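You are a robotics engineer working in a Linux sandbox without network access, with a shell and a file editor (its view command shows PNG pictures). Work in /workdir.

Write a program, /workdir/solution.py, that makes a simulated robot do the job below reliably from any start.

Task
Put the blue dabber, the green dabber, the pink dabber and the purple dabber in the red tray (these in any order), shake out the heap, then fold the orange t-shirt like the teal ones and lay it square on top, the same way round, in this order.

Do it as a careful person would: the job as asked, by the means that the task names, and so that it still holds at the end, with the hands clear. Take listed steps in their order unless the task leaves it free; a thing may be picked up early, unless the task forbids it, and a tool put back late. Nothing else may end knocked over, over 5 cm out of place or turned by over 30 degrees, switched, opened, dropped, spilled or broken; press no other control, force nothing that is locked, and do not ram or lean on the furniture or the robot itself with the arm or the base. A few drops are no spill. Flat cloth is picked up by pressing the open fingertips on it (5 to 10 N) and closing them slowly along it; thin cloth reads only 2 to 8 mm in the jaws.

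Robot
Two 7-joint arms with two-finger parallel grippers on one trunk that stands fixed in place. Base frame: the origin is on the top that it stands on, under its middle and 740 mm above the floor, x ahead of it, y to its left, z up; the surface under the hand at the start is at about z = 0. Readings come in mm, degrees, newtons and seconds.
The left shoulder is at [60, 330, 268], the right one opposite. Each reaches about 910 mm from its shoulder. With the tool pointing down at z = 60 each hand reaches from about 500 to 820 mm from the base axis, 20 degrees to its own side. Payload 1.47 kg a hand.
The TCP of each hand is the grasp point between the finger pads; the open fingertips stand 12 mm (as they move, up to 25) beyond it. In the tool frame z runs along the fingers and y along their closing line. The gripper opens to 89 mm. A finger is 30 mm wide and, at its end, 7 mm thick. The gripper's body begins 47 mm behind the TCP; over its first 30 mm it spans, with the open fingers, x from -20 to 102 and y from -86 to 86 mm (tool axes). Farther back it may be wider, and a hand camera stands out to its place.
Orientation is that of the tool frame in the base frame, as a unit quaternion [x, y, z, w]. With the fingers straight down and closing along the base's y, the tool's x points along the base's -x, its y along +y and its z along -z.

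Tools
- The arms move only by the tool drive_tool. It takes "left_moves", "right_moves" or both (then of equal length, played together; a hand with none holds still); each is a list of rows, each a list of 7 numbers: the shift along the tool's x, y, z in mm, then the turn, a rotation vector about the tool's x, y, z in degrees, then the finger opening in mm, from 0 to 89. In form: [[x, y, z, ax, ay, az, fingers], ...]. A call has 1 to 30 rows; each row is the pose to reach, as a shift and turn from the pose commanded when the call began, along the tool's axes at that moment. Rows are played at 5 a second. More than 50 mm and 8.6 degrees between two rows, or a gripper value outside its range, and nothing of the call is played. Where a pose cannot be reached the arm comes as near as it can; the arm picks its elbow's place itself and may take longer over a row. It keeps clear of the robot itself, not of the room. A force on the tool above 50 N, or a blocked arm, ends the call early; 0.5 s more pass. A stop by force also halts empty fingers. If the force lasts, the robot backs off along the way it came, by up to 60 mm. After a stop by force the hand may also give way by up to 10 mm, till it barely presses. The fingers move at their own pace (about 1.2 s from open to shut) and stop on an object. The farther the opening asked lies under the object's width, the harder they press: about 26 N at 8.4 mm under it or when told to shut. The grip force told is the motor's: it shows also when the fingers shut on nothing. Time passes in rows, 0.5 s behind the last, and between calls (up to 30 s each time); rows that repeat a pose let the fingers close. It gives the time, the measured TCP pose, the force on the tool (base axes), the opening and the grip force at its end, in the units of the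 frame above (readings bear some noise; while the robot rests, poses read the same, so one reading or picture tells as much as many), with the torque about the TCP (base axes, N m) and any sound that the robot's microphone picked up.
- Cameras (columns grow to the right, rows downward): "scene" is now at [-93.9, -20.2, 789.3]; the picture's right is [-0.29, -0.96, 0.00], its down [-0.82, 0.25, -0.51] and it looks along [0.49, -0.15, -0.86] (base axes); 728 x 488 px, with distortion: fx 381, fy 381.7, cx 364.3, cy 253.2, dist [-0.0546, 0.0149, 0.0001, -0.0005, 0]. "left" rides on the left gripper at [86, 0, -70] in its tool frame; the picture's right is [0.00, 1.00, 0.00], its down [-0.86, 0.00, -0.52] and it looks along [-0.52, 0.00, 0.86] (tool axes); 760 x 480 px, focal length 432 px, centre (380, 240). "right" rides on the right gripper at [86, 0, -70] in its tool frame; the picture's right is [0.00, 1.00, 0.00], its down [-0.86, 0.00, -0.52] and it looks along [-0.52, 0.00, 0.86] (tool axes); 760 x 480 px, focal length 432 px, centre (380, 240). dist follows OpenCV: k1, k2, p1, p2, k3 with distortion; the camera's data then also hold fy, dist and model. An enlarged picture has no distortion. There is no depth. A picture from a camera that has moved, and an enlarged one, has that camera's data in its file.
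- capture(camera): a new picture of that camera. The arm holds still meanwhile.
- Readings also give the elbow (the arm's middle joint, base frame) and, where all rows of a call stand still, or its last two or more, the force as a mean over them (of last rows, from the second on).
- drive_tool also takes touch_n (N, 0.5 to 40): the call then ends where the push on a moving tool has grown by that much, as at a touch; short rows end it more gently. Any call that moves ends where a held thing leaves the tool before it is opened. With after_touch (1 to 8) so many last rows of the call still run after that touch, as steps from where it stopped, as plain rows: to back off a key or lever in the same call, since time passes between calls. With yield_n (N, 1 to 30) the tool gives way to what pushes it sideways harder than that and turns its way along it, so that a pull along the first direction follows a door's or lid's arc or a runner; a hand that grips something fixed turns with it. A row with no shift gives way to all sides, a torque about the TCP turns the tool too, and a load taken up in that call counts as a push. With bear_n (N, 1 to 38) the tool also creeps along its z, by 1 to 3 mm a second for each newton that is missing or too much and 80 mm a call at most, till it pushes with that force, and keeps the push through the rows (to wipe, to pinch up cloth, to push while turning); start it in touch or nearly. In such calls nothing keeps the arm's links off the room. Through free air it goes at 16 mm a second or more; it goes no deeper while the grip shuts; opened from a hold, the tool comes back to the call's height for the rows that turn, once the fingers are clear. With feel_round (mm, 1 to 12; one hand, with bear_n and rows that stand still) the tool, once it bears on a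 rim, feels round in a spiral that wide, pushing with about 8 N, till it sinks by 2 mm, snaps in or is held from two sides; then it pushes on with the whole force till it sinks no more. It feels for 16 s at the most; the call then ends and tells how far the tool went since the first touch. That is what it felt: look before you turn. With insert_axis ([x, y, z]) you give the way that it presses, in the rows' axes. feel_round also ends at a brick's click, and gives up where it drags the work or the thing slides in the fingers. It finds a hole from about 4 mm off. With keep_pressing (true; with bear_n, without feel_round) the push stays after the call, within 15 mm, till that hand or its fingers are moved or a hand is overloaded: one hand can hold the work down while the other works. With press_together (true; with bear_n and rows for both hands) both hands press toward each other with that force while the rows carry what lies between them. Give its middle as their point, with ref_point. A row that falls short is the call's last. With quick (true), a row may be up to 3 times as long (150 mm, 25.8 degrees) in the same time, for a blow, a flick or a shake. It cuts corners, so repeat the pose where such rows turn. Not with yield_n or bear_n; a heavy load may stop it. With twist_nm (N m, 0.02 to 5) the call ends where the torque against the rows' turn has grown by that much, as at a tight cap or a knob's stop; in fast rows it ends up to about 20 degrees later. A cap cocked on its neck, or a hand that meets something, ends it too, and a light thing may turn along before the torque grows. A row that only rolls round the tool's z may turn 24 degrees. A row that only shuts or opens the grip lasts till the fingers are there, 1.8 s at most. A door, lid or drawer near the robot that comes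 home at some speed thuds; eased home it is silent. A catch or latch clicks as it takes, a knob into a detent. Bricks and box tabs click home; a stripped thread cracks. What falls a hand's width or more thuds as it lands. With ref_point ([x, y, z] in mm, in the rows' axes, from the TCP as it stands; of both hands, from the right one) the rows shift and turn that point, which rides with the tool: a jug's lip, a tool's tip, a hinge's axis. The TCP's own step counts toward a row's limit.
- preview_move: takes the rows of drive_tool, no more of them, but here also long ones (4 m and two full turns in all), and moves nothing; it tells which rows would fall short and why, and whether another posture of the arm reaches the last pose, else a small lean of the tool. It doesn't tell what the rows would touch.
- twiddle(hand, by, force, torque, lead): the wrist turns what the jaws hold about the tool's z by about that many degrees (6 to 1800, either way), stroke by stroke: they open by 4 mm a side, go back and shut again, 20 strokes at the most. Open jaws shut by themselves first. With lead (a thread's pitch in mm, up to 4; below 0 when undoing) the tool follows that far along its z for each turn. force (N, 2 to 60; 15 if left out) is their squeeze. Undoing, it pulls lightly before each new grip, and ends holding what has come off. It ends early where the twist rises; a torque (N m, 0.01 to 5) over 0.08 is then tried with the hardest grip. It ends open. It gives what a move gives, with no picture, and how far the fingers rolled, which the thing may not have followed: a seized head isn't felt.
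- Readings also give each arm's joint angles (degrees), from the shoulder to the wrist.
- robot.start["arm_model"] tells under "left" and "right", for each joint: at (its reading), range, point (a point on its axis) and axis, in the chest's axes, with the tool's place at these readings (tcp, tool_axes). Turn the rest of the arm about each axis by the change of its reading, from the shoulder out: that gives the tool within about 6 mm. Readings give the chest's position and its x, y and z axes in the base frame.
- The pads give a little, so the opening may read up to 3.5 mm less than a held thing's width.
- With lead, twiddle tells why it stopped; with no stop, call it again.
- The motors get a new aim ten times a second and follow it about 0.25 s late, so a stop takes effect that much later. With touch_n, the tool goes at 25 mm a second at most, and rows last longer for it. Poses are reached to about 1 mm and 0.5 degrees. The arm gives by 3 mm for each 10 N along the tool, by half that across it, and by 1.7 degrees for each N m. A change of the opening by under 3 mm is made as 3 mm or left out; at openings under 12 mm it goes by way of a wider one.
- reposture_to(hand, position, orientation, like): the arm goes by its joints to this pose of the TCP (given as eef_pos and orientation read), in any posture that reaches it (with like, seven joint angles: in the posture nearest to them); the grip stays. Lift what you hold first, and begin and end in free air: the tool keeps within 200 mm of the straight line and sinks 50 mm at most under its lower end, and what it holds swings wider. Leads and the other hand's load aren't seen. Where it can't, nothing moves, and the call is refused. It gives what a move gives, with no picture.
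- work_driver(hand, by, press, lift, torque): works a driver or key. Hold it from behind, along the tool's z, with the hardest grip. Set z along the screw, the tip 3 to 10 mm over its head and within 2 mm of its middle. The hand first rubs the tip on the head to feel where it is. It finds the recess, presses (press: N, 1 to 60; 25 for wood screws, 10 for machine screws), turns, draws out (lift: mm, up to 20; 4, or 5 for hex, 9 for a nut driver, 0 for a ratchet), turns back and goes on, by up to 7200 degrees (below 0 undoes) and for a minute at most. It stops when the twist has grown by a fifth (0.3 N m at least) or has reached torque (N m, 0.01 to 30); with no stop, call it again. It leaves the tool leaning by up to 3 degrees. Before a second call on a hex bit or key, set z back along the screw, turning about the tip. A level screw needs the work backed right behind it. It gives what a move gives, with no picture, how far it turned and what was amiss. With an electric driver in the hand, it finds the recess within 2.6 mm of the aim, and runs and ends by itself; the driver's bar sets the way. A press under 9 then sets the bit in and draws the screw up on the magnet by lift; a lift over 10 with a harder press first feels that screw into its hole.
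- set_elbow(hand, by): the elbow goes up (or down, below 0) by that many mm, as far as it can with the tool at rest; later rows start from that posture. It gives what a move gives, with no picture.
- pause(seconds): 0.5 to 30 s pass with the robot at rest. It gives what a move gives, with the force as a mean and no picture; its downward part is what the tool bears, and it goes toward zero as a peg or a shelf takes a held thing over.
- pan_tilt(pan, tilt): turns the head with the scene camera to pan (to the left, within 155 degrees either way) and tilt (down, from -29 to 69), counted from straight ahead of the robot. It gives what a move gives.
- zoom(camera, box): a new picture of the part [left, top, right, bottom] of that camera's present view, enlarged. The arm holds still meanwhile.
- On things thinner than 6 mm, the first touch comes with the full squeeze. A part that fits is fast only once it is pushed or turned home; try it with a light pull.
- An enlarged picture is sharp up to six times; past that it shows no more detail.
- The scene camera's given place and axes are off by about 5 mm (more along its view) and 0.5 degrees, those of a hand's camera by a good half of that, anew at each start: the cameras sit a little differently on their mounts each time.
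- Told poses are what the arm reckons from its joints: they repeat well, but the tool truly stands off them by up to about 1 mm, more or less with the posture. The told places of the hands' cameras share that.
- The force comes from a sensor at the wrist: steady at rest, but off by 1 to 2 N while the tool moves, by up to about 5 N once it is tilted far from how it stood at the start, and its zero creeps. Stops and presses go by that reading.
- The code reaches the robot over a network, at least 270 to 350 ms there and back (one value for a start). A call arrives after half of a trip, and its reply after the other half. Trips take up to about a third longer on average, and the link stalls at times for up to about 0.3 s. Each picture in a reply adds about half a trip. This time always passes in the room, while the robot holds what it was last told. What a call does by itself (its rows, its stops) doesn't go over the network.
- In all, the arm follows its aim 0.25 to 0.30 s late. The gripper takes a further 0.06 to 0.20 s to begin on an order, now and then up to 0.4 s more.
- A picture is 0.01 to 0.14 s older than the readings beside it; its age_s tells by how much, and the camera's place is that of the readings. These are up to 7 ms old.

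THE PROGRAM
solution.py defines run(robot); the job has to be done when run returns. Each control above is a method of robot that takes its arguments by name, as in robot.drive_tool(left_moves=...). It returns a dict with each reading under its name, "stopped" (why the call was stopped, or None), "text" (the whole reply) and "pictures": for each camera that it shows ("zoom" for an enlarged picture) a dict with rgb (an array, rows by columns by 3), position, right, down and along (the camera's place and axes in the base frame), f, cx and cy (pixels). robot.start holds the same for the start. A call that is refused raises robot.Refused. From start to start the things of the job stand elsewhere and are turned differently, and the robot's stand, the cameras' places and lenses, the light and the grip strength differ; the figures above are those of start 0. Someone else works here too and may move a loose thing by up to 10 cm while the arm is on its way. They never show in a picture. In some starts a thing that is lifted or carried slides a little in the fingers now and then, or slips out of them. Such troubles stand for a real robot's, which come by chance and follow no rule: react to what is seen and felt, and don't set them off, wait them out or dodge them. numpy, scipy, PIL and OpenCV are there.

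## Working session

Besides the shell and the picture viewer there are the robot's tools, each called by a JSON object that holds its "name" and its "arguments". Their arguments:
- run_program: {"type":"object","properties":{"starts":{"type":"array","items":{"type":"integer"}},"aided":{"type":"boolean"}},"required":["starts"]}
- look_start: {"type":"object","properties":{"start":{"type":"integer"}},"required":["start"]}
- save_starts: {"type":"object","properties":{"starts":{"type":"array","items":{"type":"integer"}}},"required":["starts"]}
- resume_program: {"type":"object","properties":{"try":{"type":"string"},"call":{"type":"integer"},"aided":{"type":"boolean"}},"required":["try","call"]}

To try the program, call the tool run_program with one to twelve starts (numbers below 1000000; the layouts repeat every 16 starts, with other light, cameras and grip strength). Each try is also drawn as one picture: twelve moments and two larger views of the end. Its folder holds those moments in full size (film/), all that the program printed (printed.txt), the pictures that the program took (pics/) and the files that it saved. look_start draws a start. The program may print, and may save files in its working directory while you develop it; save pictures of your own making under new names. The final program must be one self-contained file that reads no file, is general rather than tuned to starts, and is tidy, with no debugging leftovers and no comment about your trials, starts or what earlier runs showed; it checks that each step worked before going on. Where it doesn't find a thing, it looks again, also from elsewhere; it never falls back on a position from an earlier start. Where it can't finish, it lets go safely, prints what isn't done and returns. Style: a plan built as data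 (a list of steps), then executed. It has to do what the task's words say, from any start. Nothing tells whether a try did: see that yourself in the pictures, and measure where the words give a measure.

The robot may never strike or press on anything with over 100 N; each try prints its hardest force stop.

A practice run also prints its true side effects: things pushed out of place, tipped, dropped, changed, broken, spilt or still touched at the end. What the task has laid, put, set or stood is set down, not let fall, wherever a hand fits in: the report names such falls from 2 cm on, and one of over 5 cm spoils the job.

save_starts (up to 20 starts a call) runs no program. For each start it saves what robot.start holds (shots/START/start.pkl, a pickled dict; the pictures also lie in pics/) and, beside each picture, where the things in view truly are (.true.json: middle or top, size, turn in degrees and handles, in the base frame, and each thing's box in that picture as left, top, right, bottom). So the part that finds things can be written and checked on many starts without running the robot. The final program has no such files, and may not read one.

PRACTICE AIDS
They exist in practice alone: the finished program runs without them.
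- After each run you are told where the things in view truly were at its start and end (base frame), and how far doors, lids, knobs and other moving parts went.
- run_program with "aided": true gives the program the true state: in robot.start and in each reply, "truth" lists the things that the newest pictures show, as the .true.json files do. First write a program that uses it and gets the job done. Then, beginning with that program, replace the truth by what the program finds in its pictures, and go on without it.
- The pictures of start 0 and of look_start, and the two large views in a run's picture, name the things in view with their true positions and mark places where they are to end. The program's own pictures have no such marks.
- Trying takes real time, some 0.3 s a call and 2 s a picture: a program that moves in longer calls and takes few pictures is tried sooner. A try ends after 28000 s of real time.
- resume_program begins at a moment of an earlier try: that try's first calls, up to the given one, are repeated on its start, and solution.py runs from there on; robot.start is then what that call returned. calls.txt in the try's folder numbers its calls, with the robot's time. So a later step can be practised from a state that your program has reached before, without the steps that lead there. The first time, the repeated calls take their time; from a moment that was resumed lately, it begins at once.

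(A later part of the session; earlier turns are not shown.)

{"name": "run_program", "arguments": {"starts": [320001,330004,340006,350008,360009,370013,380015,390000,410007,420003,430011,440002]}}

```text
start 320001: the program ran to its end; ended at 2434 s after 1273 calls; force stops 0; side effects: none; picture: runs/045_start320001/film.png
truly, at the start (base frame, mm): dabber middle [399.0, -312.0, 31.0], turned 99.0 degrees; red tray top [269.0, -328.0, 4.0], turned 93.0 degrees; dabber middle [412.0, -391.0, 31.0], turned 99.0 degrees; dabber middle [470.0, -301.0, 31.0], turned 99.0 degrees; dabber middle [483.0, -380.0, 31.0], turned 99.0 degrees; orange t-shirt middle [295.0, -3.0, 33.0], its own corners (two of the hem, then the upper outer ends) [[369.0, -5.0, 2.0], [305.0, -10.0, 2.0], [254.0, 94.0, 1.0], [352.0, -81.0, 1.0]], the middle of its top edge [206.0, 14.0, 2.0], 20% lying open; white palette middle [441.0, -346.0, 5.0], turned -81.0 degrees; red tray middle [269.0, -328.0, 15.0], turned 93.0 degrees; grey shirt tray middle [95.0, -562.0, 43.0], turned 88.0 degrees
truly, at the end (base frame, mm): dabber middle [234.0, -294.0, 31.0], turned 108.0 degrees; red tray top [269.0, -328.0, 4.0], turned 93.0 degrees; dabber middle [236.0, -366.0, 31.0], turned 97.0 degrees; dabber middle [293.0, -290.0, 31.0], turned 105.0 degrees; dabber middle [297.0, -363.0, 31.0], turned 99.0 degrees; orange t-shirt middle [340.0, 340.0, 55.0], its own corners (two of the hem, then the upper outer ends) [[236.0, 327.0, 53.0], [234.0, 405.0, 56.0], [311.0, 353.0, 50.0], [333.0, 392.0, 51.0]], the middle of its top edge [239.0, 366.0, 63.0], 26% lying open; folded teal t-shirt middle [332.0, 339.0, 31.0], turned 80.0 degrees; white palette middle [441.0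, -346.0, 5.0], turned -81.0 degrees; folded teal t-shirt middle [322.0, 342.0, 10.0], turned 78.0 degrees; red tray middle [269.0, -328.0, 15.0], turned 93.0 degrees
lay it on the teal pile: the shirt is not folded neatly
lay it on the teal pile: the shirt is not folded neatly
lay it on the teal pile: the shirt is not folded neatly
Done.

start 330004: the program ran to its end; ended at 375 s after 190 calls; force stops 0; side effects: none; picture: runs/045_start330004/film.png
truly, at the start (base frame, mm): dabber middle [547.0, -382.0, 31.0], turned -95.0 degrees; red tray top [313.0, -269.0, 4.0], turned 80.0 degrees; dabber middle [554.0, -302.0, 31.0], turned -95.0 degrees; dabber middle [475.0, -375.0, 31.0], turned -95.0 degrees; dabber middle [483.0, -296.0, 31.0], turned -95.0 degrees; orange t-shirt middle [345.0, -3.0, 33.0], its own corners (two of the hem, then the upper outer ends) [[419.0, -5.0, 2.0], [355.0, -10.0, 2.0], [304.0, 94.0, 1.0], [402.0, -81.0, 1.0]], the middle of its top edge [256.0, 14.0, 2.0], 20% lying open; red tray middle [313.0, -269.0, 15.0], turned 80.0 degrees; grey shirt tray middle [118.0, -557.0, 43.0], turned 87.0 degrees; white palette middle [515.0, -339.0, 5.0], turned 85.0 degrees
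truly, at the end (base frame, mm): dabber middle [273.0, -296.0, 31.0], turned -80.0 degrees; red tray top [313.0, -269.0, 4.0], turned 80.0 degrees; dabber middle [286.0, -226.0, 31.0], turned -74.0 degrees; dabber middle [331.0, -307.0, 31.0], turned -84.0 degrees; dabber middle [345.0, -237.0, 31.0], turned -82.0 degrees; orange t-shirt middle [378.0, 354.0, 55.0], its own corners (two of the hem, then the upper outer ends) [[273.0, 355.0, 47.0], [317.0, 440.0, 50.0], [334.0, 351.0, 58.0], [362.0, 403.0, 49.0]], the middle of its top edge [275.0, 412.0, 43.0], 28% lying open; folded teal t-shirt middle [369.0, 358.0, 31.0], turned 62.0 degrees; folded teal t-shirt middle [361.0, 354.0, 10.0], turned 59.0 degrees; white palette middle [515.0, -339.0, 5.0], turned 85.0 degrees; red tray middle [313.0, -269.0, 15.0], turned 80.0 degrees
Done.

start 340006: the program ran to its end; ended at 901 s after 475 calls; force stops 0; side effects: none; picture: runs/045_start340006/film.png
truly, at the start (base frame, mm): dabber middle [543.0, -245.0, 31.0], turned 59.0 degrees; red tray top [314.0, -367.0, 4.0], turned 97.0 degrees; dabber middle [503.0, -314.0, 31.0], turned 59.0 degrees; dabber middle [605.0, -282.0, 31.0], turned 59.0 degrees; dabber middle [564.0, -351.0, 31.0], turned 59.0 degrees; orange t-shirt middle [395.0, -53.0, 33.0], its own corners (two of the hem, then the upper outer ends) [[469.0, -55.0, 2.0], [405.0, -60.0, 2.0], [354.0, 44.0, 1.0], [452.0, -131.0, 1.0]], the middle of its top edge [306.0, -36.0, 2.0], 20% lying open; red tray middle [314.0, -367.0, 15.0], turned 97.0 degrees; grey shirt tray middle [206.0, -610.0, 43.0], turned 89.0 degrees; white palette middle [554.0, -298.0, 5.0], turned -121.0 degrees
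truly, at the end (base frame, mm): dabber middle [280.0, -336.0, 31.0], turned 48.0 degrees; red tray top [314.0, -367.0, 4.0], turned 97.0 degrees; dabber middle [289.0, -409.0, 31.0], turned 39.0 degrees; dabber middle [339.0, -331.0, 31.0], turned 56.0 degrees; dabber middle [348.0, -401.0, 31.0], turned 48.0 degrees; orange t-shirt middle [448.0, 340.0, 57.0], its own corners (two of the hem, then the upper outer ends) [[380.0, 282.0, 43.0], [337.0, 343.0, 54.0], [430.0, 306.0, 73.0], [414.0, 283.0, 65.0]], the middle of its top edge [338.0, 302.0, 43.0], 27% lying open; folded teal t-shirt middle [449.0, 339.0, 31.0], turned 116.0 degrees; folded teal t-shirt middle [441.0, 334.0, 10.0], turned 113.0 degrees; red tray middle [314.0, -367.0, 15.0], turned 97.0 degrees; white palette middle [554.0, -298.0, 5.0], turned -121.0 degrees; grey shirt tray middle [206.0, -610.0, 43.0], turned 89.0 degrees
see that it lies square on the pile: the shirt is not folded neatly
Done.

start 350008: the program ran to its end; ended at 885 s after 471 calls; force stops 0; side effects: none; picture: runs/045_start350008/film.png
truly, at the start (base frame, mm): dabber middle [543.0, -341.0, 31.0], turned -80.0 degrees; red tray top [240.0, -292.0, 4.0], turned 118.0 degrees; dabber middle [529.0, -263.0, 31.0], turned -80.0 degrees; dabber middle [472.0, -354.0, 31.0], turned -80.0 degrees; dabber middle [458.0, -275.0, 31.0], turned -80.0 degrees; orange t-shirt middle [345.0, -3.0, 33.0], its own corners (two of the hem, then the upper outer ends) [[419.0, -5.0, 2.0], [355.0, -10.0, 2.0], [304.0, 94.0, 1.0], [402.0, -81.0, 1.0]], the middle of its top edge [256.0, 14.0, 2.0], 20% lying open; white palette middle [500.0, -308.0, 5.0], turned 100.0 degrees; red tray middle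 [240.0, -292.0, 15.0], turned 118.0 degrees; grey shirt tray middle [159.0, -560.0, 43.0], turned 92.0 degrees
truly, at the end (base frame, mm): dabber middle [198.0, -270.0, 31.0], turned -56.0 degrees; red tray top [240.0, -292.0, 4.0], turned 118.0 degrees; dabber middle [231.0, -334.0, 31.0], turned -90.0 degrees; dabber middle [250.0, -242.0, 31.0], turned -52.0 degrees; dabber middle [286.0, -306.0, 31.0], turned -83.0 degrees; orange t-shirt middle [444.0, 323.0, 55.0], its own corners (two of the hem, then the upper outer ends) [[350.0, 321.0, 48.0], [351.0, 399.0, 46.0], [407.0, 292.0, 61.0], [416.0, 350.0, 46.0]], the middle of its top edge [332.0, 358.0, 44.0], 27% lying open; folded teal t-shirt middle [436.0, 324.0, 31.0], turned 74.0 degrees; folded teal t-shirt middle [426.0, 323.0, 10.0], turned 72.0 degrees; white palette middle [500.0, -308.0, 5.0], turned 100.0 degrees; red tray middle [240.0, -292.0, 15.0], turned 118.0 degrees; grey shirt tray middle [159.0, -560.0, 43.0], turned 92.0 degrees
lay it on the teal pile: the shirt is not folded neatly
Done.

start 360009: the program ran to its end; ended at 376 s after 202 calls; force stops 0; side effects: none; picture: runs/045_start360009/film.png
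truly, at the start (base frame, mm): dabber middle [550.0, -425.0, 31.0], turned -91.0 degrees; red tray top [312.0, -340.0, 4.0], turned 85.0 degrees; dabber middle [551.0, -345.0, 31.0], turned -91.0 degrees; dabber middle [478.0, -424.0, 31.0], turned -91.0 degrees; dabber middle [479.0, -344.0, 31.0], turned -91.0 degrees; orange t-shirt middle [355.0, -37.0, 33.0], its own corners (two of the hem, then the upper outer ends) [[281.0, -35.0, 2.0], [345.0, -30.0, 2.0], [396.0, -134.0, 1.0], [298.0, 41.0, 1.0]], the middle of its top edge [444.0, -54.0, 2.0], 20% lying open; folded teal t-shirt middle [402.0, 303.0, 31.0], turned 69.0 degrees; red tray middle [312.0, -340.0, 15.0], turned 85.0 degrees; folded teal t-shirt middle [393.0, 300.0, 10.0], turned 66.0 degrees; grey shirt tray middle [135.0, -608.0, 43.0], turned 88.0 degrees; white palette middle [515.0, -384.0, 5.0], turned 89.0 degrees
truly, at the end (base frame, mm): dabber middle [284.0, -374.0, 31.0], turned -92.0 degrees; red tray top [312.0, -340.0, 4.0], turned 85.0 degrees; dabber middle [280.0, -298.0, 31.0], turned -81.0 degrees; dabber middle [333.0, -376.0, 31.0], turned -88.0 degrees; dabber middle [340.0, -305.0, 31.0], turned -84.0 degrees; orange t-shirt middle [410.0, 294.0, 54.0], its own corners (two of the hem, then the upper outer ends) [[302.0, 279.0, 43.0], [337.0, 393.0, 50.0], [361.0, 280.0, 58.0], [400.0, 342.0, 51.0]], the middle of its top edge [302.0, 327.0, 44.0], 28% lying open; folded teal t-shirt middle [402.0, 303.0, 31.0], turned 69.0 degrees; folded teal t-shirt middle [393.0, 300.0, 10.0], turned 66.0 degrees; white palette middle [515.0, -384.0, 5.0], turned 89.0 degrees; red tray middle [312.0, -340.0, 15.0], turned 85.0 degrees
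Done.

start 370013: the program ran to its end; ended at 373 s after 197 calls; force stops 0; side effects: none; picture: runs/045_start370013/film.png
truly, at the start (base frame, mm): dabber middle [470.0, -263.0, 31.0], turned 94.0 degrees; red tray top [253.0, -316.0, 4.0], turned 107.0 degrees; dabber middle [475.0, -343.0, 31.0], turned 94.0 degrees; dabber middle [542.0, -259.0, 31.0], turned 94.0 degrees; dabber middle [547.0, -338.0, 31.0], turned 94.0 degrees; orange t-shirt middle [355.0, 13.0, 33.0], its own corners (two of the hem, then the upper outer ends) [[281.0, 15.0, 2.0], [345.0, 20.0, 2.0], [396.0, -84.0, 1.0], [298.0, 91.0, 1.0]], the middle of its top edge [444.0, -4.0, 2.0], 20% lying open; red tray middle [253.0, -316.0, 15.0], turned 107.0 degrees; white palette middle [508.0, -301.0, 5.0], turned -86.0 degrees; grey shirt tray middle [158.0, -559.0, 43.0], turned 89.0 degrees
truly, at the end (base frame, mm): dabber middle [216.0, -289.0, 31.0], turned 99.0 degrees; red tray top [253.0, -316.0, 4.0], turned 107.0 degrees; dabber middle [237.0, -357.0, 31.0], turned 86.0 degrees; dabber middle [274.0, -271.0, 31.0], turned 101.0 degrees; dabber middle [295.0, -341.0, 31.0], turned 92.0 degrees; orange t-shirt middle [480.0, 317.0, 54.0], its own corners (two of the hem, then the upper outer ends) [[372.0, 274.0, 43.0], [379.0, 362.0, 53.0], [449.0, 296.0, 54.0], [449.0, 359.0, 52.0]], the middle of its top edge [365.0, 326.0, 45.0], 27% lying open; folded teal t-shirt middle [466.0, 313.0, 31.0], turned 91.0 degrees; folded teal t-shirt middle [456.0, 308.0, 10.0], turned 89.0 degrees; white palette middle [508.0, -301.0, 5.0], turned -86.0 degrees; red tray middle [253.0, -316.0, 15.0], turned 107.0 degrees; grey shirt tray middle [158.0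, -559.0, 43.0], turned 89.0 degrees
Done.

start 380015: the program ran to its end; ended at 370 s after 196 calls; force stops 0; side effects: none; picture: runs/045_start380015/film.png
truly, at the start (base frame, mm): dabber middle [592.0, -397.0, 31.0], turned -91.0 degrees; red tray top [329.0, -325.0, 4.0], turned 81.0 degrees; dabber middle [594.0, -317.0, 31.0], turned -91.0 degrees; dabber middle [520.0, -396.0, 31.0], turned -91.0 degrees; dabber middle [522.0, -316.0, 31.0], turned -91.0 degrees; orange t-shirt middle [405.0, -37.0, 33.0], its own corners (two of the hem, then the upper outer ends) [[331.0, -35.0, 2.0], [395.0, -30.0, 2.0], [446.0, -134.0, 1.0], [348.0, 41.0, 1.0]], the middle of its top edge [494.0, -54.0, 2.0], 20% lying open; grey shirt tray middle [202.0, -613.0, 43.0], turned 88.0 degrees; red tray middle [329.0, -325.0, 15.0], turned 81.0 degrees; white palette middle [557.0, -356.0, 5.0], turned 89.0 degrees; folded teal t-shirt middle [440.0, 258.0, 31.0], turned 75.0 degrees
truly, at the end (base frame, mm): dabber middle [293.0, -353.0, 31.0], turned -89.0 degrees; red tray top [329.0, -324.0, 4.0], turned 81.0 degrees; dabber middle [306.0, -281.0, 31.0], turned -81.0 degrees; dabber middle [352.0, -364.0, 31.0], turned -91.0 degrees; dabber middle [366.0, -293.0, 31.0], turned -86.0 degrees; orange t-shirt middle [449.0, 256.0, 58.0], its own corners (two of the hem, then the upper outer ends) [[338.0, 236.0, 44.0], [385.0, 329.0, 55.0], [413.0, 298.0, 61.0], [396.0, 276.0, 64.0]], the middle of its top edge [338.0, 279.0, 46.0], 26% lying open; folded teal t-shirt middle [440.0, 258.0, 31.0], turned 75.0 degrees; red tray middle [329.0, -324.0, 15.0], turned 81.0 degrees; folded teal t-shirt middle [430.0, 258.0, 10.0],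 turned 72.0 degrees; white palette middle [557.0, -356.0, 5.0], turned 89.0 degrees; grey shirt tray middle [202.0, -613.0, 43.0], turned 88.0 degrees
Done.

start 390000: the program ran to its end; ended at 366 s after 200 calls; force stops 0; side effects: none; picture: runs/045_start390000/film.png
truly, at the start (base frame, mm): dabber middle [461.0, -480.0, 31.0], turned -93.0 degrees; red tray top [264.0, -322.0, 4.0], turned 93.0 degrees; dabber middle [465.0, -400.0, 31.0], turned -93.0 degrees; dabber middle [389.0, -476.0, 31.0], turned -93.0 degrees; dabber middle [393.0, -396.0, 31.0], turned -93.0 degrees; orange t-shirt middle [305.0, -37.0, 33.0], its own corners (two of the hem, then the upper outer ends) [[231.0, -35.0, 2.0], [295.0, -30.0, 2.0], [346.0, -134.0, 1.0], [248.0, 41.0, 1.0]], the middle of its top edge [394.0, -54.0, 2.0], 20% lying open; white palette middle [427.0, -438.0, 5.0], turned 87.0 degrees; red tray middle [264.0, -322.0, 15.0], turned 93.0 degrees; grey shirt tray middle [98.0, -604.0, 43.0], turned 88.0 degrees
truly, at the end (base frame, mm): dabber middle [229.0, -287.0, 31.0], turned -58.0 degrees; red tray top [264.0, -322.0, 4.0], turned 93.0 degrees; dabber middle [233.0, -360.0, 31.0], turned -93.0 degrees; dabber middle [290.0, -284.0, 31.0], turned -58.0 degrees; dabber middle [294.0, -356.0, 31.0], turned -88.0 degrees; orange t-shirt middle [367.0, 319.0, 56.0], its own corners (two of the hem, then the upper outer ends) [[291.0, 242.0, 51.0], [259.0, 310.0, 52.0], [323.0, 318.0, 58.0], [319.0, 356.0, 55.0]], the middle of its top edge [264.0, 277.0, 44.0], 26% lying open; folded teal t-shirt middle [365.0, 316.0, 31.0], turned 118.0 degrees; white palette middle [427.0, -438.0, 5.0], turned 87.0 degrees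; folded teal t-shirt middle [359.0, 311.0, 10.0], turned 116.0 degrees; red tray middle [264.0, -322.0, 15.0], turned 93.0 degrees
Done.

start 410007: the program ran to its end; ended at 386 s after 196 calls; force stops 0; side effects: none; picture: runs/045_start410007/film.png
truly, at the start (base frame, mm): dabber middle [543.0, -319.0, 31.0], turned -74.0 degrees; red tray top [259.0, -260.0, 4.0], turned 62.0 degrees; dabber middle [521.0, -242.0, 31.0], turned -74.0 degrees; dabber middle [474.0, -339.0, 31.0], turned -74.0 degrees; dabber middle [452.0, -262.0, 31.0], turned -74.0 degrees; orange t-shirt middle [355.0, 13.0, 33.0], its own corners (two of the hem, then the upper outer ends) [[281.0, 15.0, 2.0], [345.0, 20.0, 2.0], [396.0, -84.0, 1.0], [298.0, 91.0, 1.0]], the middle of its top edge [444.0, -4.0, 2.0], 20% lying open; white palette middle [497.0, -290.0, 5.0], turned 106.0 degrees; red tray middle [259.0, -260.0, 15.0], turned 62.0 degrees; folded teal t-shirt middle [381.0, 295.0, 31.0], turned 89.0 degrees; grey shirt tray middle [127.0, -553.0, 43.0], turned 89.0 degrees; folded teal t-shirt middle [371.0, 294.0, 10.0], turned 86.0 degrees
truly, at the end (base frame, mm): dabber middle [215.0, -281.0, 31.0], turned -57.0 degrees; red tray top [259.0, -260.0, 4.0], turned 62.0 degrees; dabber middle [265.0, -309.0, 31.0], turned -79.0 degrees; dabber middle [249.0, -216.0, 31.0], turned -41.0 degrees; dabber middle [302.0, -246.0, 31.0], turned -64.0 degrees; orange t-shirt middle [390.0, 290.0, 55.0], its own corners (two of the hem, then the upper outer ends) [[286.0, 247.0, 54.0], [290.0, 330.0, 51.0], [359.0, 343.0, 60.0], [337.0, 286.0, 48.0]], the middle of its top edge [275.0, 288.0, 55.0], 26% lying open; folded teal t-shirt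 middle [381.0, 295.0, 31.0], turned 89.0 degrees; folded teal t-shirt middle [371.0, 294.0, 10.0], turned 86.0 degrees; white palette middle [497.0, -290.0, 5.0], turned 106.0 degrees; red tray middle [259.0, -260.0, 15.0], turned 62.0 degrees; grey shirt tray middle [127.0, -553.0, 43.0], turned 89.0 degrees
Done.

start 420003: the program ran to its end; ended at 386 s after 197 calls; force stops 0; side effects: none; picture: runs/045_start420003/film.png
truly, at the start (base frame, mm): dabber middle [572.0, -489.0, 31.0], turned -117.0 degrees; red tray top [303.0, -338.0, 4.0], turned 107.0 degrees; dabber middle [608.0, -418.0, 31.0], turned -117.0 degrees; dabber middle [508.0, -457.0, 31.0], turned -117.0 degrees; dabber middle [544.0, -385.0, 31.0], turned -117.0 degrees; orange t-shirt middle [405.0, -37.0, 33.0], its own corners (two of the hem, then the upper outer ends) [[331.0, -35.0, 2.0], [395.0, -30.0, 2.0], [446.0, -134.0, 1.0], [348.0, 41.0, 1.0]], the middle of its top edge [494.0, -54.0, 2.0], 20% lying open; grey shirt tray middle [220.0, -600.0, 43.0], turned 88.0 degrees; white palette middle [558.0, -437.0, 5.0], turned 63.0 degrees; red tray middle [303.0, -338.0, 15.0], turned 107.0 degrees
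truly, at the end (base frame, mm): dabber middle [259.0, -311.0, 31.0], turned -95.0 degrees; red tray top [303.0, -338.0, 4.0], turned 107.0 degrees; dabber middle [283.0, -380.0, 31.0], turned -120.0 degrees; dabber middle [318.0, -294.0, 31.0], turned -93.0 degrees; dabber middle [341.0, -363.0, 31.0], turned -117.0 degrees; orange t-shirt middle [487.0, 349.0, 55.0], its own corners (two of the hem, then the upper outer ends) [[379.0, 341.0, 49.0], [422.0, 425.0, 48.0], [429.0, 344.0, 61.0], [468.0, 390.0, 57.0]], the middle of its top edge [378.0, 396.0, 43.0], 28% lying open; folded teal t-shirt middle [475.0, 351.0, 31.0], turned 69.0 degrees; folded teal t-shirt middle [466.0, 348.0, 10.0], turned 66.0 degrees; red tray middle [303.0, -338.0, 15.0], turned 107.0 degrees; white palette middle [558.0, -437.0, 5.0], turned 63.0 degrees; grey shirt tray middle [220.0, -600.0, 43.0], turned 88.0 degrees
Done.

start 430011: the program ran to its end; ended at 460 s after 242 calls; force stops 0; side effects: none; picture: runs/045_start430011/film.png
truly, at the start (base frame, mm): dabber middle [501.0, -314.0, 31.0], turned 85.0 degrees; red tray top [321.0, -301.0, 4.0], turned 94.0 degrees; dabber middle [494.0, -394.0, 31.0], turned 85.0 degrees; dabber middle [572.0, -320.0, 31.0], turned 85.0 degrees; dabber middle [565.0, -400.0, 31.0], turned 85.0 degrees; orange t-shirt middle [395.0, -3.0, 33.0], its own corners (two of the hem, then the upper outer ends) [[469.0, -5.0, 2.0], [405.0, -10.0, 2.0], [354.0, 94.0, 1.0], [452.0, -81.0, 1.0]], the middle of its top edge [306.0, 14.0, 2.0], 20% lying open; red tray middle [321.0, -301.0, 15.0], turned 94.0 degrees; white palette middle [533.0, -357.0, 5.0], turned -95.0 degrees; grey shirt tray middle [222.0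, -553.0, 43.0], turned 90.0 degrees
truly, at the end (base frame, mm): dabber middle [293.0, -340.0, 31.0], turned 78.0 degrees; red tray top [321.0, -301.0, 4.0], turned 94.0 degrees; dabber middle [284.0, -259.0, 31.0], turned 111.0 degrees; dabber middle [352.0, -337.0, 31.0], turned 81.0 degrees; dabber middle [345.0, -264.0, 31.0], turned 105.0 degrees; orange t-shirt middle [503.0, 371.0, 55.0], its own corners (two of the hem, then the upper outer ends) [[384.0, 350.0, 46.0], [418.0, 427.0, 51.0], [467.0, 361.0, 57.0], [457.0, 394.0, 48.0]], the middle of its top edge [389.0, 389.0, 46.0], 27% lying open; folded teal t-shirt middle [490.0, 364.0, 31.0], turned 84.0 degrees; folded teal t-shirt middle [480.0, 367.0, 10.0], turned 81.0 degrees; white palette middle [533.0, -357.0, 5.0], turned -95.0 degrees; red tray middle [321.0, -301.0, 15.0], turned 94.0 degrees; grey shirt tray middle [222.0, -553.0, 43.0], turned 90.0 degrees
Done.

start 440002: the program ran to its end; ended at 375 s after 202 calls; force stops 0; side effects: none; picture: runs/045_start440002/film.png
truly, at the start (base frame, mm): dabber middle [411.0, -395.0, 31.0], turned 112.0 degrees; red tray top [241.0, -291.0, 4.0], turned 114.0 degrees; dabber middle [441.0, -470.0, 31.0], turned 112.0 degrees; dabber middle [478.0, -369.0, 31.0], turned 112.0 degrees; dabber middle [507.0, -443.0, 31.0], turned 112.0 degrees; orange t-shirt middle [305.0, 13.0, 33.0], its own corners (two of the hem, then the upper outer ends) [[231.0, 15.0, 2.0], [295.0, 20.0, 2.0], [346.0, -84.0, 1.0], [248.0, 91.0, 1.0]], the middle of its top edge [394.0, -4.0, 2.0], 20% lying open; white palette middle [459.0, -419.0, 5.0], turned -68.0 degrees; grey shirt tray middle [136.0, -561.0, 43.0], turned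 89.0 degrees; red tray middle [241.0, -291.0, 15.0], turned 114.0 degrees
truly, at the end (base frame, mm): dabber middle [194.0, -270.0, 31.0], turned 147.0 degrees; red tray top [241.0, -291.0, 4.0], turned 114.0 degrees; dabber middle [224.0, -337.0, 31.0], turned 129.0 degrees; dabber middle [251.0, -246.0, 31.0], turned 141.0 degrees; dabber middle [279.0, -313.0, 31.0], turned 131.0 degrees; orange t-shirt middle [389.0, 358.0, 56.0], its own corners (two of the hem, then the upper outer ends) [[270.0, 353.0, 55.0], [327.0, 442.0, 50.0], [336.0, 322.0, 60.0], [393.0, 404.0, 60.0]], the middle of its top edge [284.0, 407.0, 44.0], 26% lying open; folded teal t-shirt middle [381.0, 364.0, 31.0], turned 62.0 degrees; folded teal t-shirt middle [372.0, 360.0, 10.0], turned 60.0 degrees; white palette middle [459.0, -419.0, 5.0], turned -68.0 degrees; red tray middle [241.0, -291.0, 15.0], turned 114.0 degrees; grey shirt tray middle [136.0, -561.0, 43.0], turned 89.0 degrees
Done.
```

```bash
cd /workdir && cmp solution.py /tmp/solution_045.py && echo same && python3 dev/judge.py 045 2>&1 | tail -40
```

```text
same
320001  size [213 191] turn -1.2 edges near/right/far/left [-5 -2 -7 10] out 6 collar [4, 6, 11]
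330004  size [219 195] turn -0.2 edges near/right/far/left [ 2 -3 -6 12] out 7 collar [-6, -5, 1]
340006  size [213 184] turn -2.2 edges near/right/far/left [  6   5 -15  -1] out 2 collar [6, 10, 8]
350008  size [220 183] turn 0.2 edges near/right/far/left [ 3 -5 -6  0] out 2 collar [2, 1, 4]
360009  size [214 197] turn 1.5 edges near/right/far/left [ 0 12 -8 -1] out 5 collar [-12, -15, -20]
370013  size [216 192] turn -2.5 edges near/right/far/left [-4 -2 -5 12] out 8 collar [8, 13, 19]
380015  size [223 181] turn 0.2 edges near/right/far/left [-2 -3  1 -1] out 3 collar [-10, -11, -9]
390000  size [223 184] turn -0.5 edges near/right/far/left [ 6 -6 -6  4] out 3 collar [14, 15, 20]
410007  size [223 183] turn -0.5 edges near/right/far/left [ 1  2 -1 -5] out 2 collar [-8, -7, -11]
420003  size [222 198] turn 0.0 edges near/right/far/left [-1  6  0  5] out 7 collar [-2, -2, -2]
430011  size [220 182] turn -4.2 edges near/right/far/left [ 2 -7  2 12] out 3 collar [4, 12, 21]
440002  size [219 178] turn 2.2 edges near/right/far/left [ 1  2 -5 -4] out 2 collar [6, 2, -3]
```

```bash
cd /workdir && cat dev/strict.py && cat dev/close.py && wc -l solution.py && ls src
```

```text
exec(open('/workdir/dev/lib.py').read())
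QUIET[0] = True
for l in open('/workdir/dev/piles.txt'):
    k, *v = map(int, l.split()); PILES[k] = v
rows = []
for r in sys.argv[1:]:
  for d in sorted(glob.glob(f'/workdir/runs/{r}_*')):
    n = int(d.split('start')[-1]); x, y, t = PILES[n % 16]
    pile = Box(np.array([x, y], float), t - 90, FOLDED_SIZE)
    f = sorted(glob.glob(d + '/pics/*_left.png'), key=lambda f: int(os.path.basename(f).split('_')[0]))[-1]
    v = View(load(f)); c = Cloth(Map(v, PILE_HEIGHT + 12, pile.origin - 190, pile.origin + 190))
    p = bounding_box(c.points, pile.heading, 0.1); L = pile.local(c.points)
    sides = np.array([[c.edge(p.world([a, 0]), p.heading + turn, 2) for a in range(-100, 81, 10)] for turn in (90, -90)])
    flare = sides.max(1) - np.median(sides[:, -4:], 1)
    over = np.r_[-L.min(0) - FOLDED_SIZE / 2, L.max(0) - FOLDED_SIZE / 2].max()
    water = blobs(c.map.named('blue') & c.mask, 300)
    wl = p.local(c.map.points(np.any(water, 0)))[:, 1]
    s = 1.05
    a, cc = np.meshgrid(np.arange(130, -135, -1 / s), np.arange(115, -115, -1 / s), indexing='ij')
    src = v.pixels(at_height(pile.world(np.stack([a, cc], -1)), 54)).astype(np.float32)
    im = cv2.remap(v.rgb, src[..., 0], src[..., 1], cv2.INTER_CUBIC); im = np.clip((im / 255.) ** 1.6 * 255, 0, 255).astype(np.uint8)
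    cv2.putText(im, f'{n} {flare.round().astype(int)}', (2, 12), 0, 0.45, (0, 0, 255), 1)
    rows.append((flare.max(), n, flare.round().astype(int), round(p.size[1]), round(over), round(p.local(find_collar(c, p))[1]), round(Frame(p.origin, pile.heading).local(find_collar(c, p))[1]), round((wl.min() + wl.max()) / 2), round(p.heading - pile.heading, 1), im))
rows.sort(key=lambda r: -r[0])
for r in rows: print(r[1], 'flare', r[2], 'w', r[3], 'over', r[4], 'collar', r[5], r[6], 'print', r[7], 'turn', r[8])
ims = [r[-1] for r in rows][:21]; ims += [ims[0] * 0] * (-len(ims) % 7)
cv2.imwrite('/workdir/pics/b.png', np.vstack([np.hstack(ims[i:i + 7]) for i in range(0, len(ims), 7)])[..., ::-1])
exec(open('/workdir/dev/lib.py').read())
QUIET[0] = True
for l in open('/workdir/dev/piles.txt'):
    k, *v = map(int, l.split()); PILES[k] = v
out = []
for name in sys.argv[1:]:
    d = '/workdir/runs/' + name; n = int(d.split('start')[-1]); x, y, t = PILES[n % 16]
    pile = Box(np.array([x, y], float), t - 90, FOLDED_SIZE)
    f = sorted(glob.glob(d + '/pics/*_left.png'), key=lambda f: int(os.path.basename(f).split('_')[0]))[-1]
    v = View(load(f)); s = 2.4
    a, c = np.meshgrid(np.arange(135, -135, -1 / s), np.arange(120, -120, -1 / s), indexing='ij')
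    src = v.pixels(at_height(pile.world(np.stack([a, c], -1)), 54)).astype(np.float32)
    im = cv2.remap(v.rgb, src[..., 0], src[..., 1], cv2.INTER_CUBIC)
    im = np.clip((im / 255.) ** 1.6 * 255, 0, 255).astype(np.uint8)
    for k in range(-110, 111, 10):
        u = int((120 - k) * s)
        for r in (20, 200, 380, 520): cv2.line(im, (u, r - 4), (u, r + 4), (0, 0, 255), 1)
        if k % 20 == 0: cv2.putText(im, str(k), (u - 10, 12), 0, 0.35, (0, 0, 255), 1)
    cv2.rectangle(im, (int(25.5 * s), int(20.5 * s)), (int(214.5 * s), int(249.5 * s)), (0, 120, 120), 1)
    out.append(im)
cv2.imwrite('/workdir/pics/b.png', np.hstack(out)[..., ::-1])
1634 solution.py
1_base.py
2_arms.py
3_eyes.py
4_survey.py
5_dabbers.py
6_cloth.py
7_shake.py
8_fold.py
9_plan.py
```

View /workdir/pics/a.png

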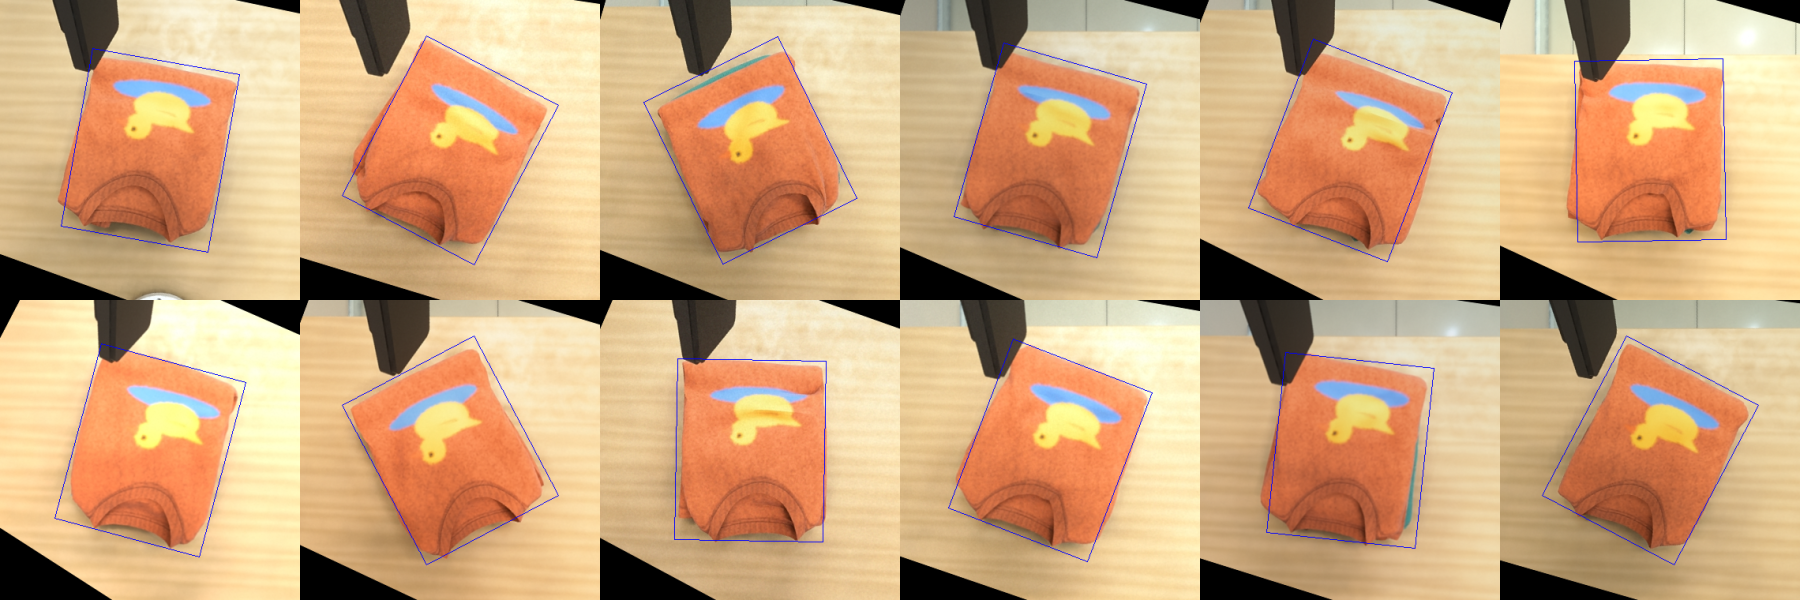

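```bash
cd /workdir && python3 dev/strict.py 045 2>&1 | tail -20
```

```text
420003 flare [15  6] w 198 over 6 collar -2 -2 print -9 turn 0.0
320001 flare [12  1] w 191 over 10 collar 4 6 print -5 turn -1.2
370013 flare [10  6] w 192 over 12 collar 8 13 print -13 turn -2.5
330004 flare [10  7] w 195 over 12 collar -6 -5 print -9 turn -0.2
360009 flare [9 9] w 197 over 12 collar -12 -15 print -14 turn 1.5
390000 flare [8 3] w 184 over 6 collar 14 15 print -10 turn -0.5
430011 flare [7 3] w 182 over 12 collar 4 12 print -11 turn -4.2
410007 flare [4 6] w 183 over 2 collar -8 -7 print -2 turn -0.5
440002 flare [4 4] w 178 over 2 collar 6 2 print 1 turn 2.2
380015 flare [2 4] w 181 over 1 collar -10 -11 print -14 turn 0.2
340006 flare [3 3] w 184 over 6 collar 6 10 print -9 turn -2.2
350008 flare [3 1] w 183 over 3 collar 2 1 print -3 turn 0.2
```

```bash
cd /workdir && python3 dev/close.py 045_start420003 045_start320001 045_start410007 2>&1 | tail -3
```

```text
(no output)
```

View /workdir/pics/b.png

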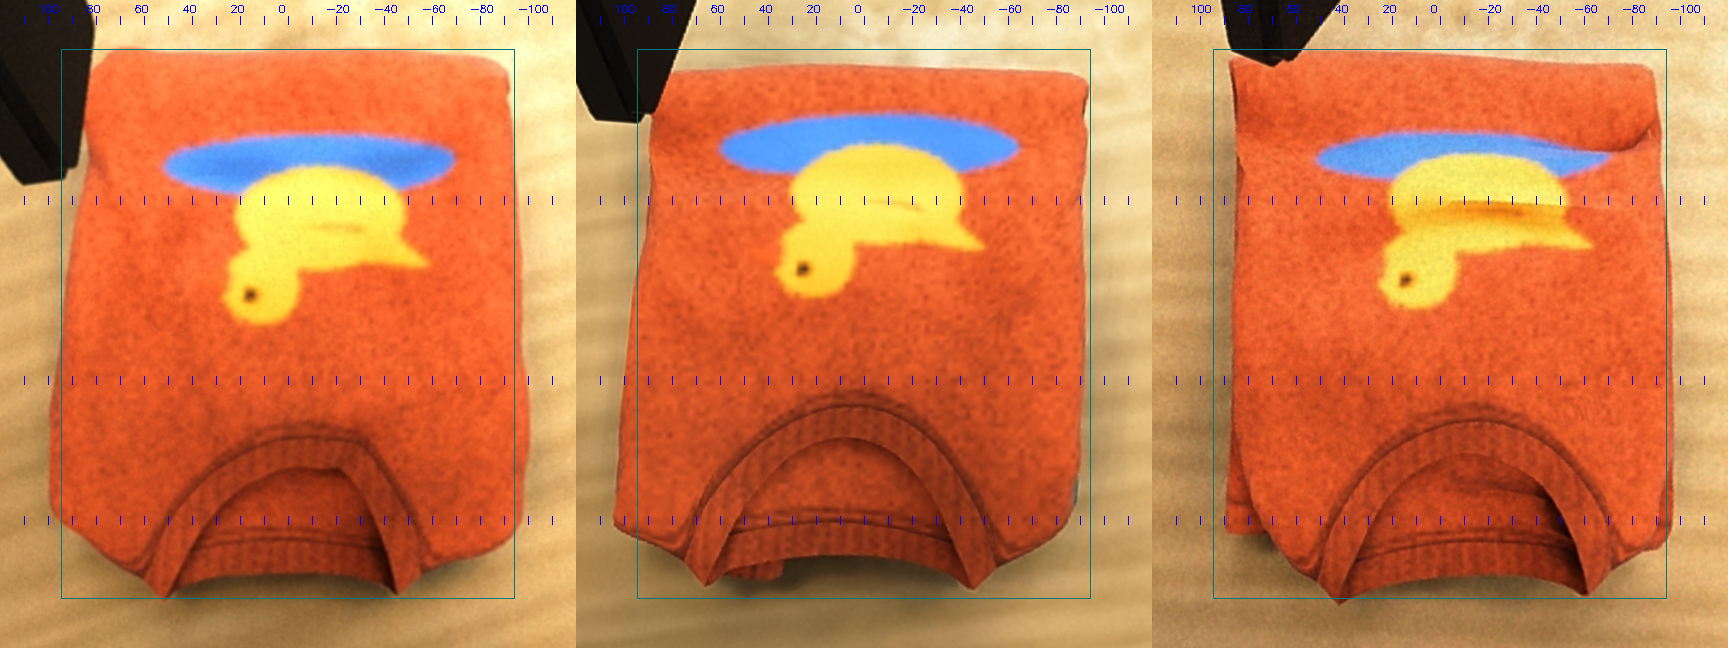

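```bash
cd /workdir && python3 dev/close.py 045_start330004 045_start360009 045_start370013 2>&1 | tail -3; cp pics/b.png pics/c.png; python3 dev/close.py 045_start430011 045_start340006 045_start390000 2>&1 | tail -3; ls runs/045_start410007 runs/045_start410007/film; ls runs/045_start410007/pics | grep png | sort -n | tail -8
```

```text
runs/045_start410007:
calls.txt
film
film.png
pics
printed.txt
solution.py

runs/045_start410007/film:
00_0s.png
01_16s.png
02_35s.png
03_57s.png
04_80s.png
05_102s.png
06_135s.png
07_166s.png
08_208s.png
09_258s.png
10_326s.png
11_386s.png
211_zoom.png
212_zoom.png
213_zoom.png
217_zoom.png
223_zoom.png
231_left.png
233_zoom.png
234_zoom.png
```

View /workdir/pics/c.png

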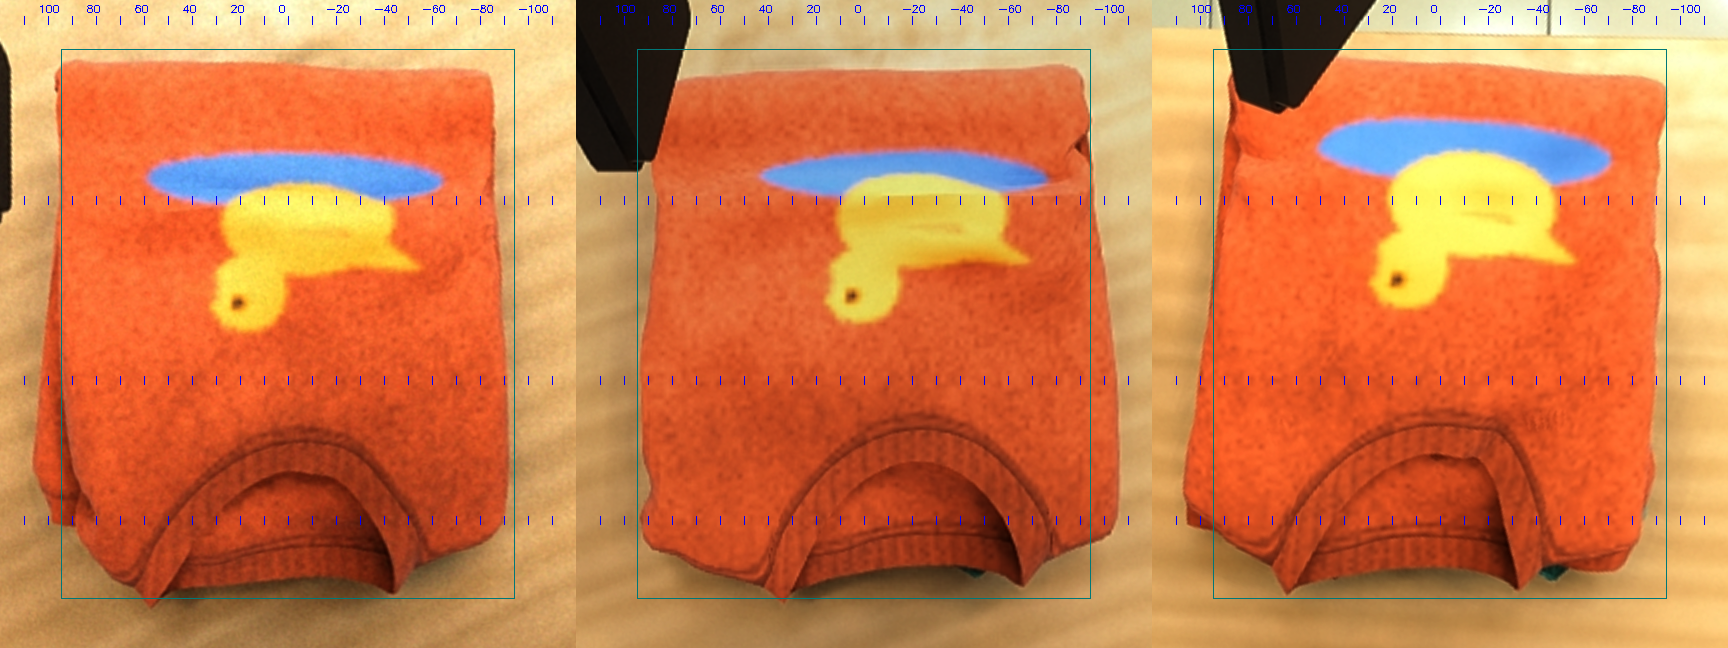

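View /workdir/pics/b.png

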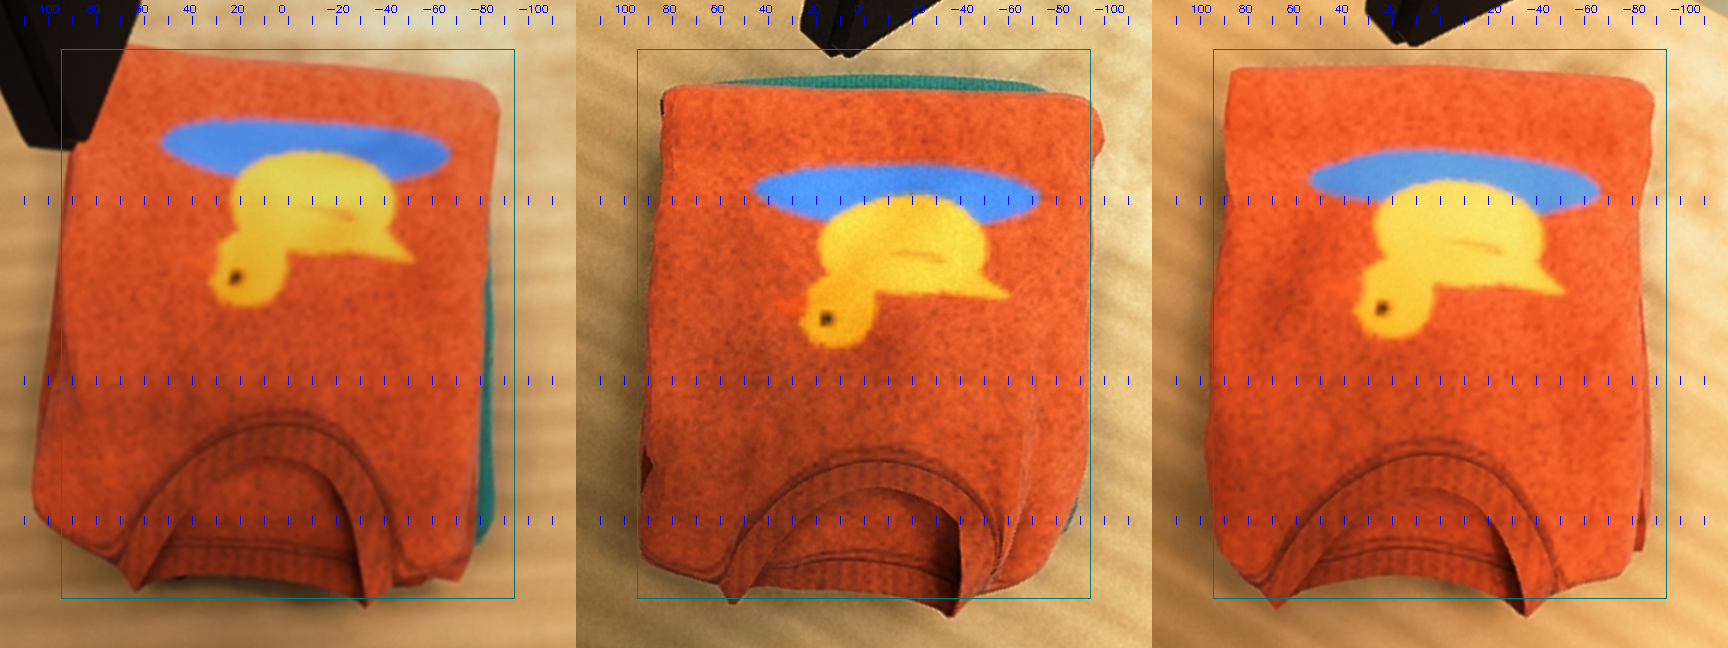

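```bash
cd /workdir && python3 - <<'E'
import cv2, glob, os, numpy as np
ims=[]
for n in (410007,360009,320001,330004,350008,420003):
    d=f'runs/045_start{n}'
    fs=sorted(glob.glob(d+'/pics/*_zoom.png'), key=lambda f:int(os.path.basename(f).split('_')[0]))
    print(n, [os.path.basename(f) for f in fs[-3:]], cv2.imread(d+'/film.png').shape)
    f=cv2.imread(d+'/film.png')
    ims.append(f)
cv2.imwrite('pics/c.png', ims[0])
E
cat runs/045_start320001/printed.txt | head -60
```

```text
410007 ['223_zoom.png', '233_zoom.png', '234_zoom.png'] (1000, 1280, 3)
360009 ['228_zoom.png', '238_zoom.png', '239_zoom.png'] (1000, 1280, 3)
320001 ['1318_zoom.png', '1327_zoom.png', '1328_zoom.png'] (1000, 1280, 3)
330004 ['216_zoom.png', '226_zoom.png', '227_zoom.png'] (1000, 1280, 3)
350008 ['510_zoom.png', '519_zoom.png', '520_zoom.png'] (1000, 1280, 3)
420003 ['224_zoom.png', '234_zoom.png', '236_zoom.png'] (1000, 1280, 3)
lay it on the teal pile: the shirt is not folded neatly
lay it on the teal pile: the shirt is not folded neatly
lay it on the teal pile: the shirt is not folded neatly
Done.
```

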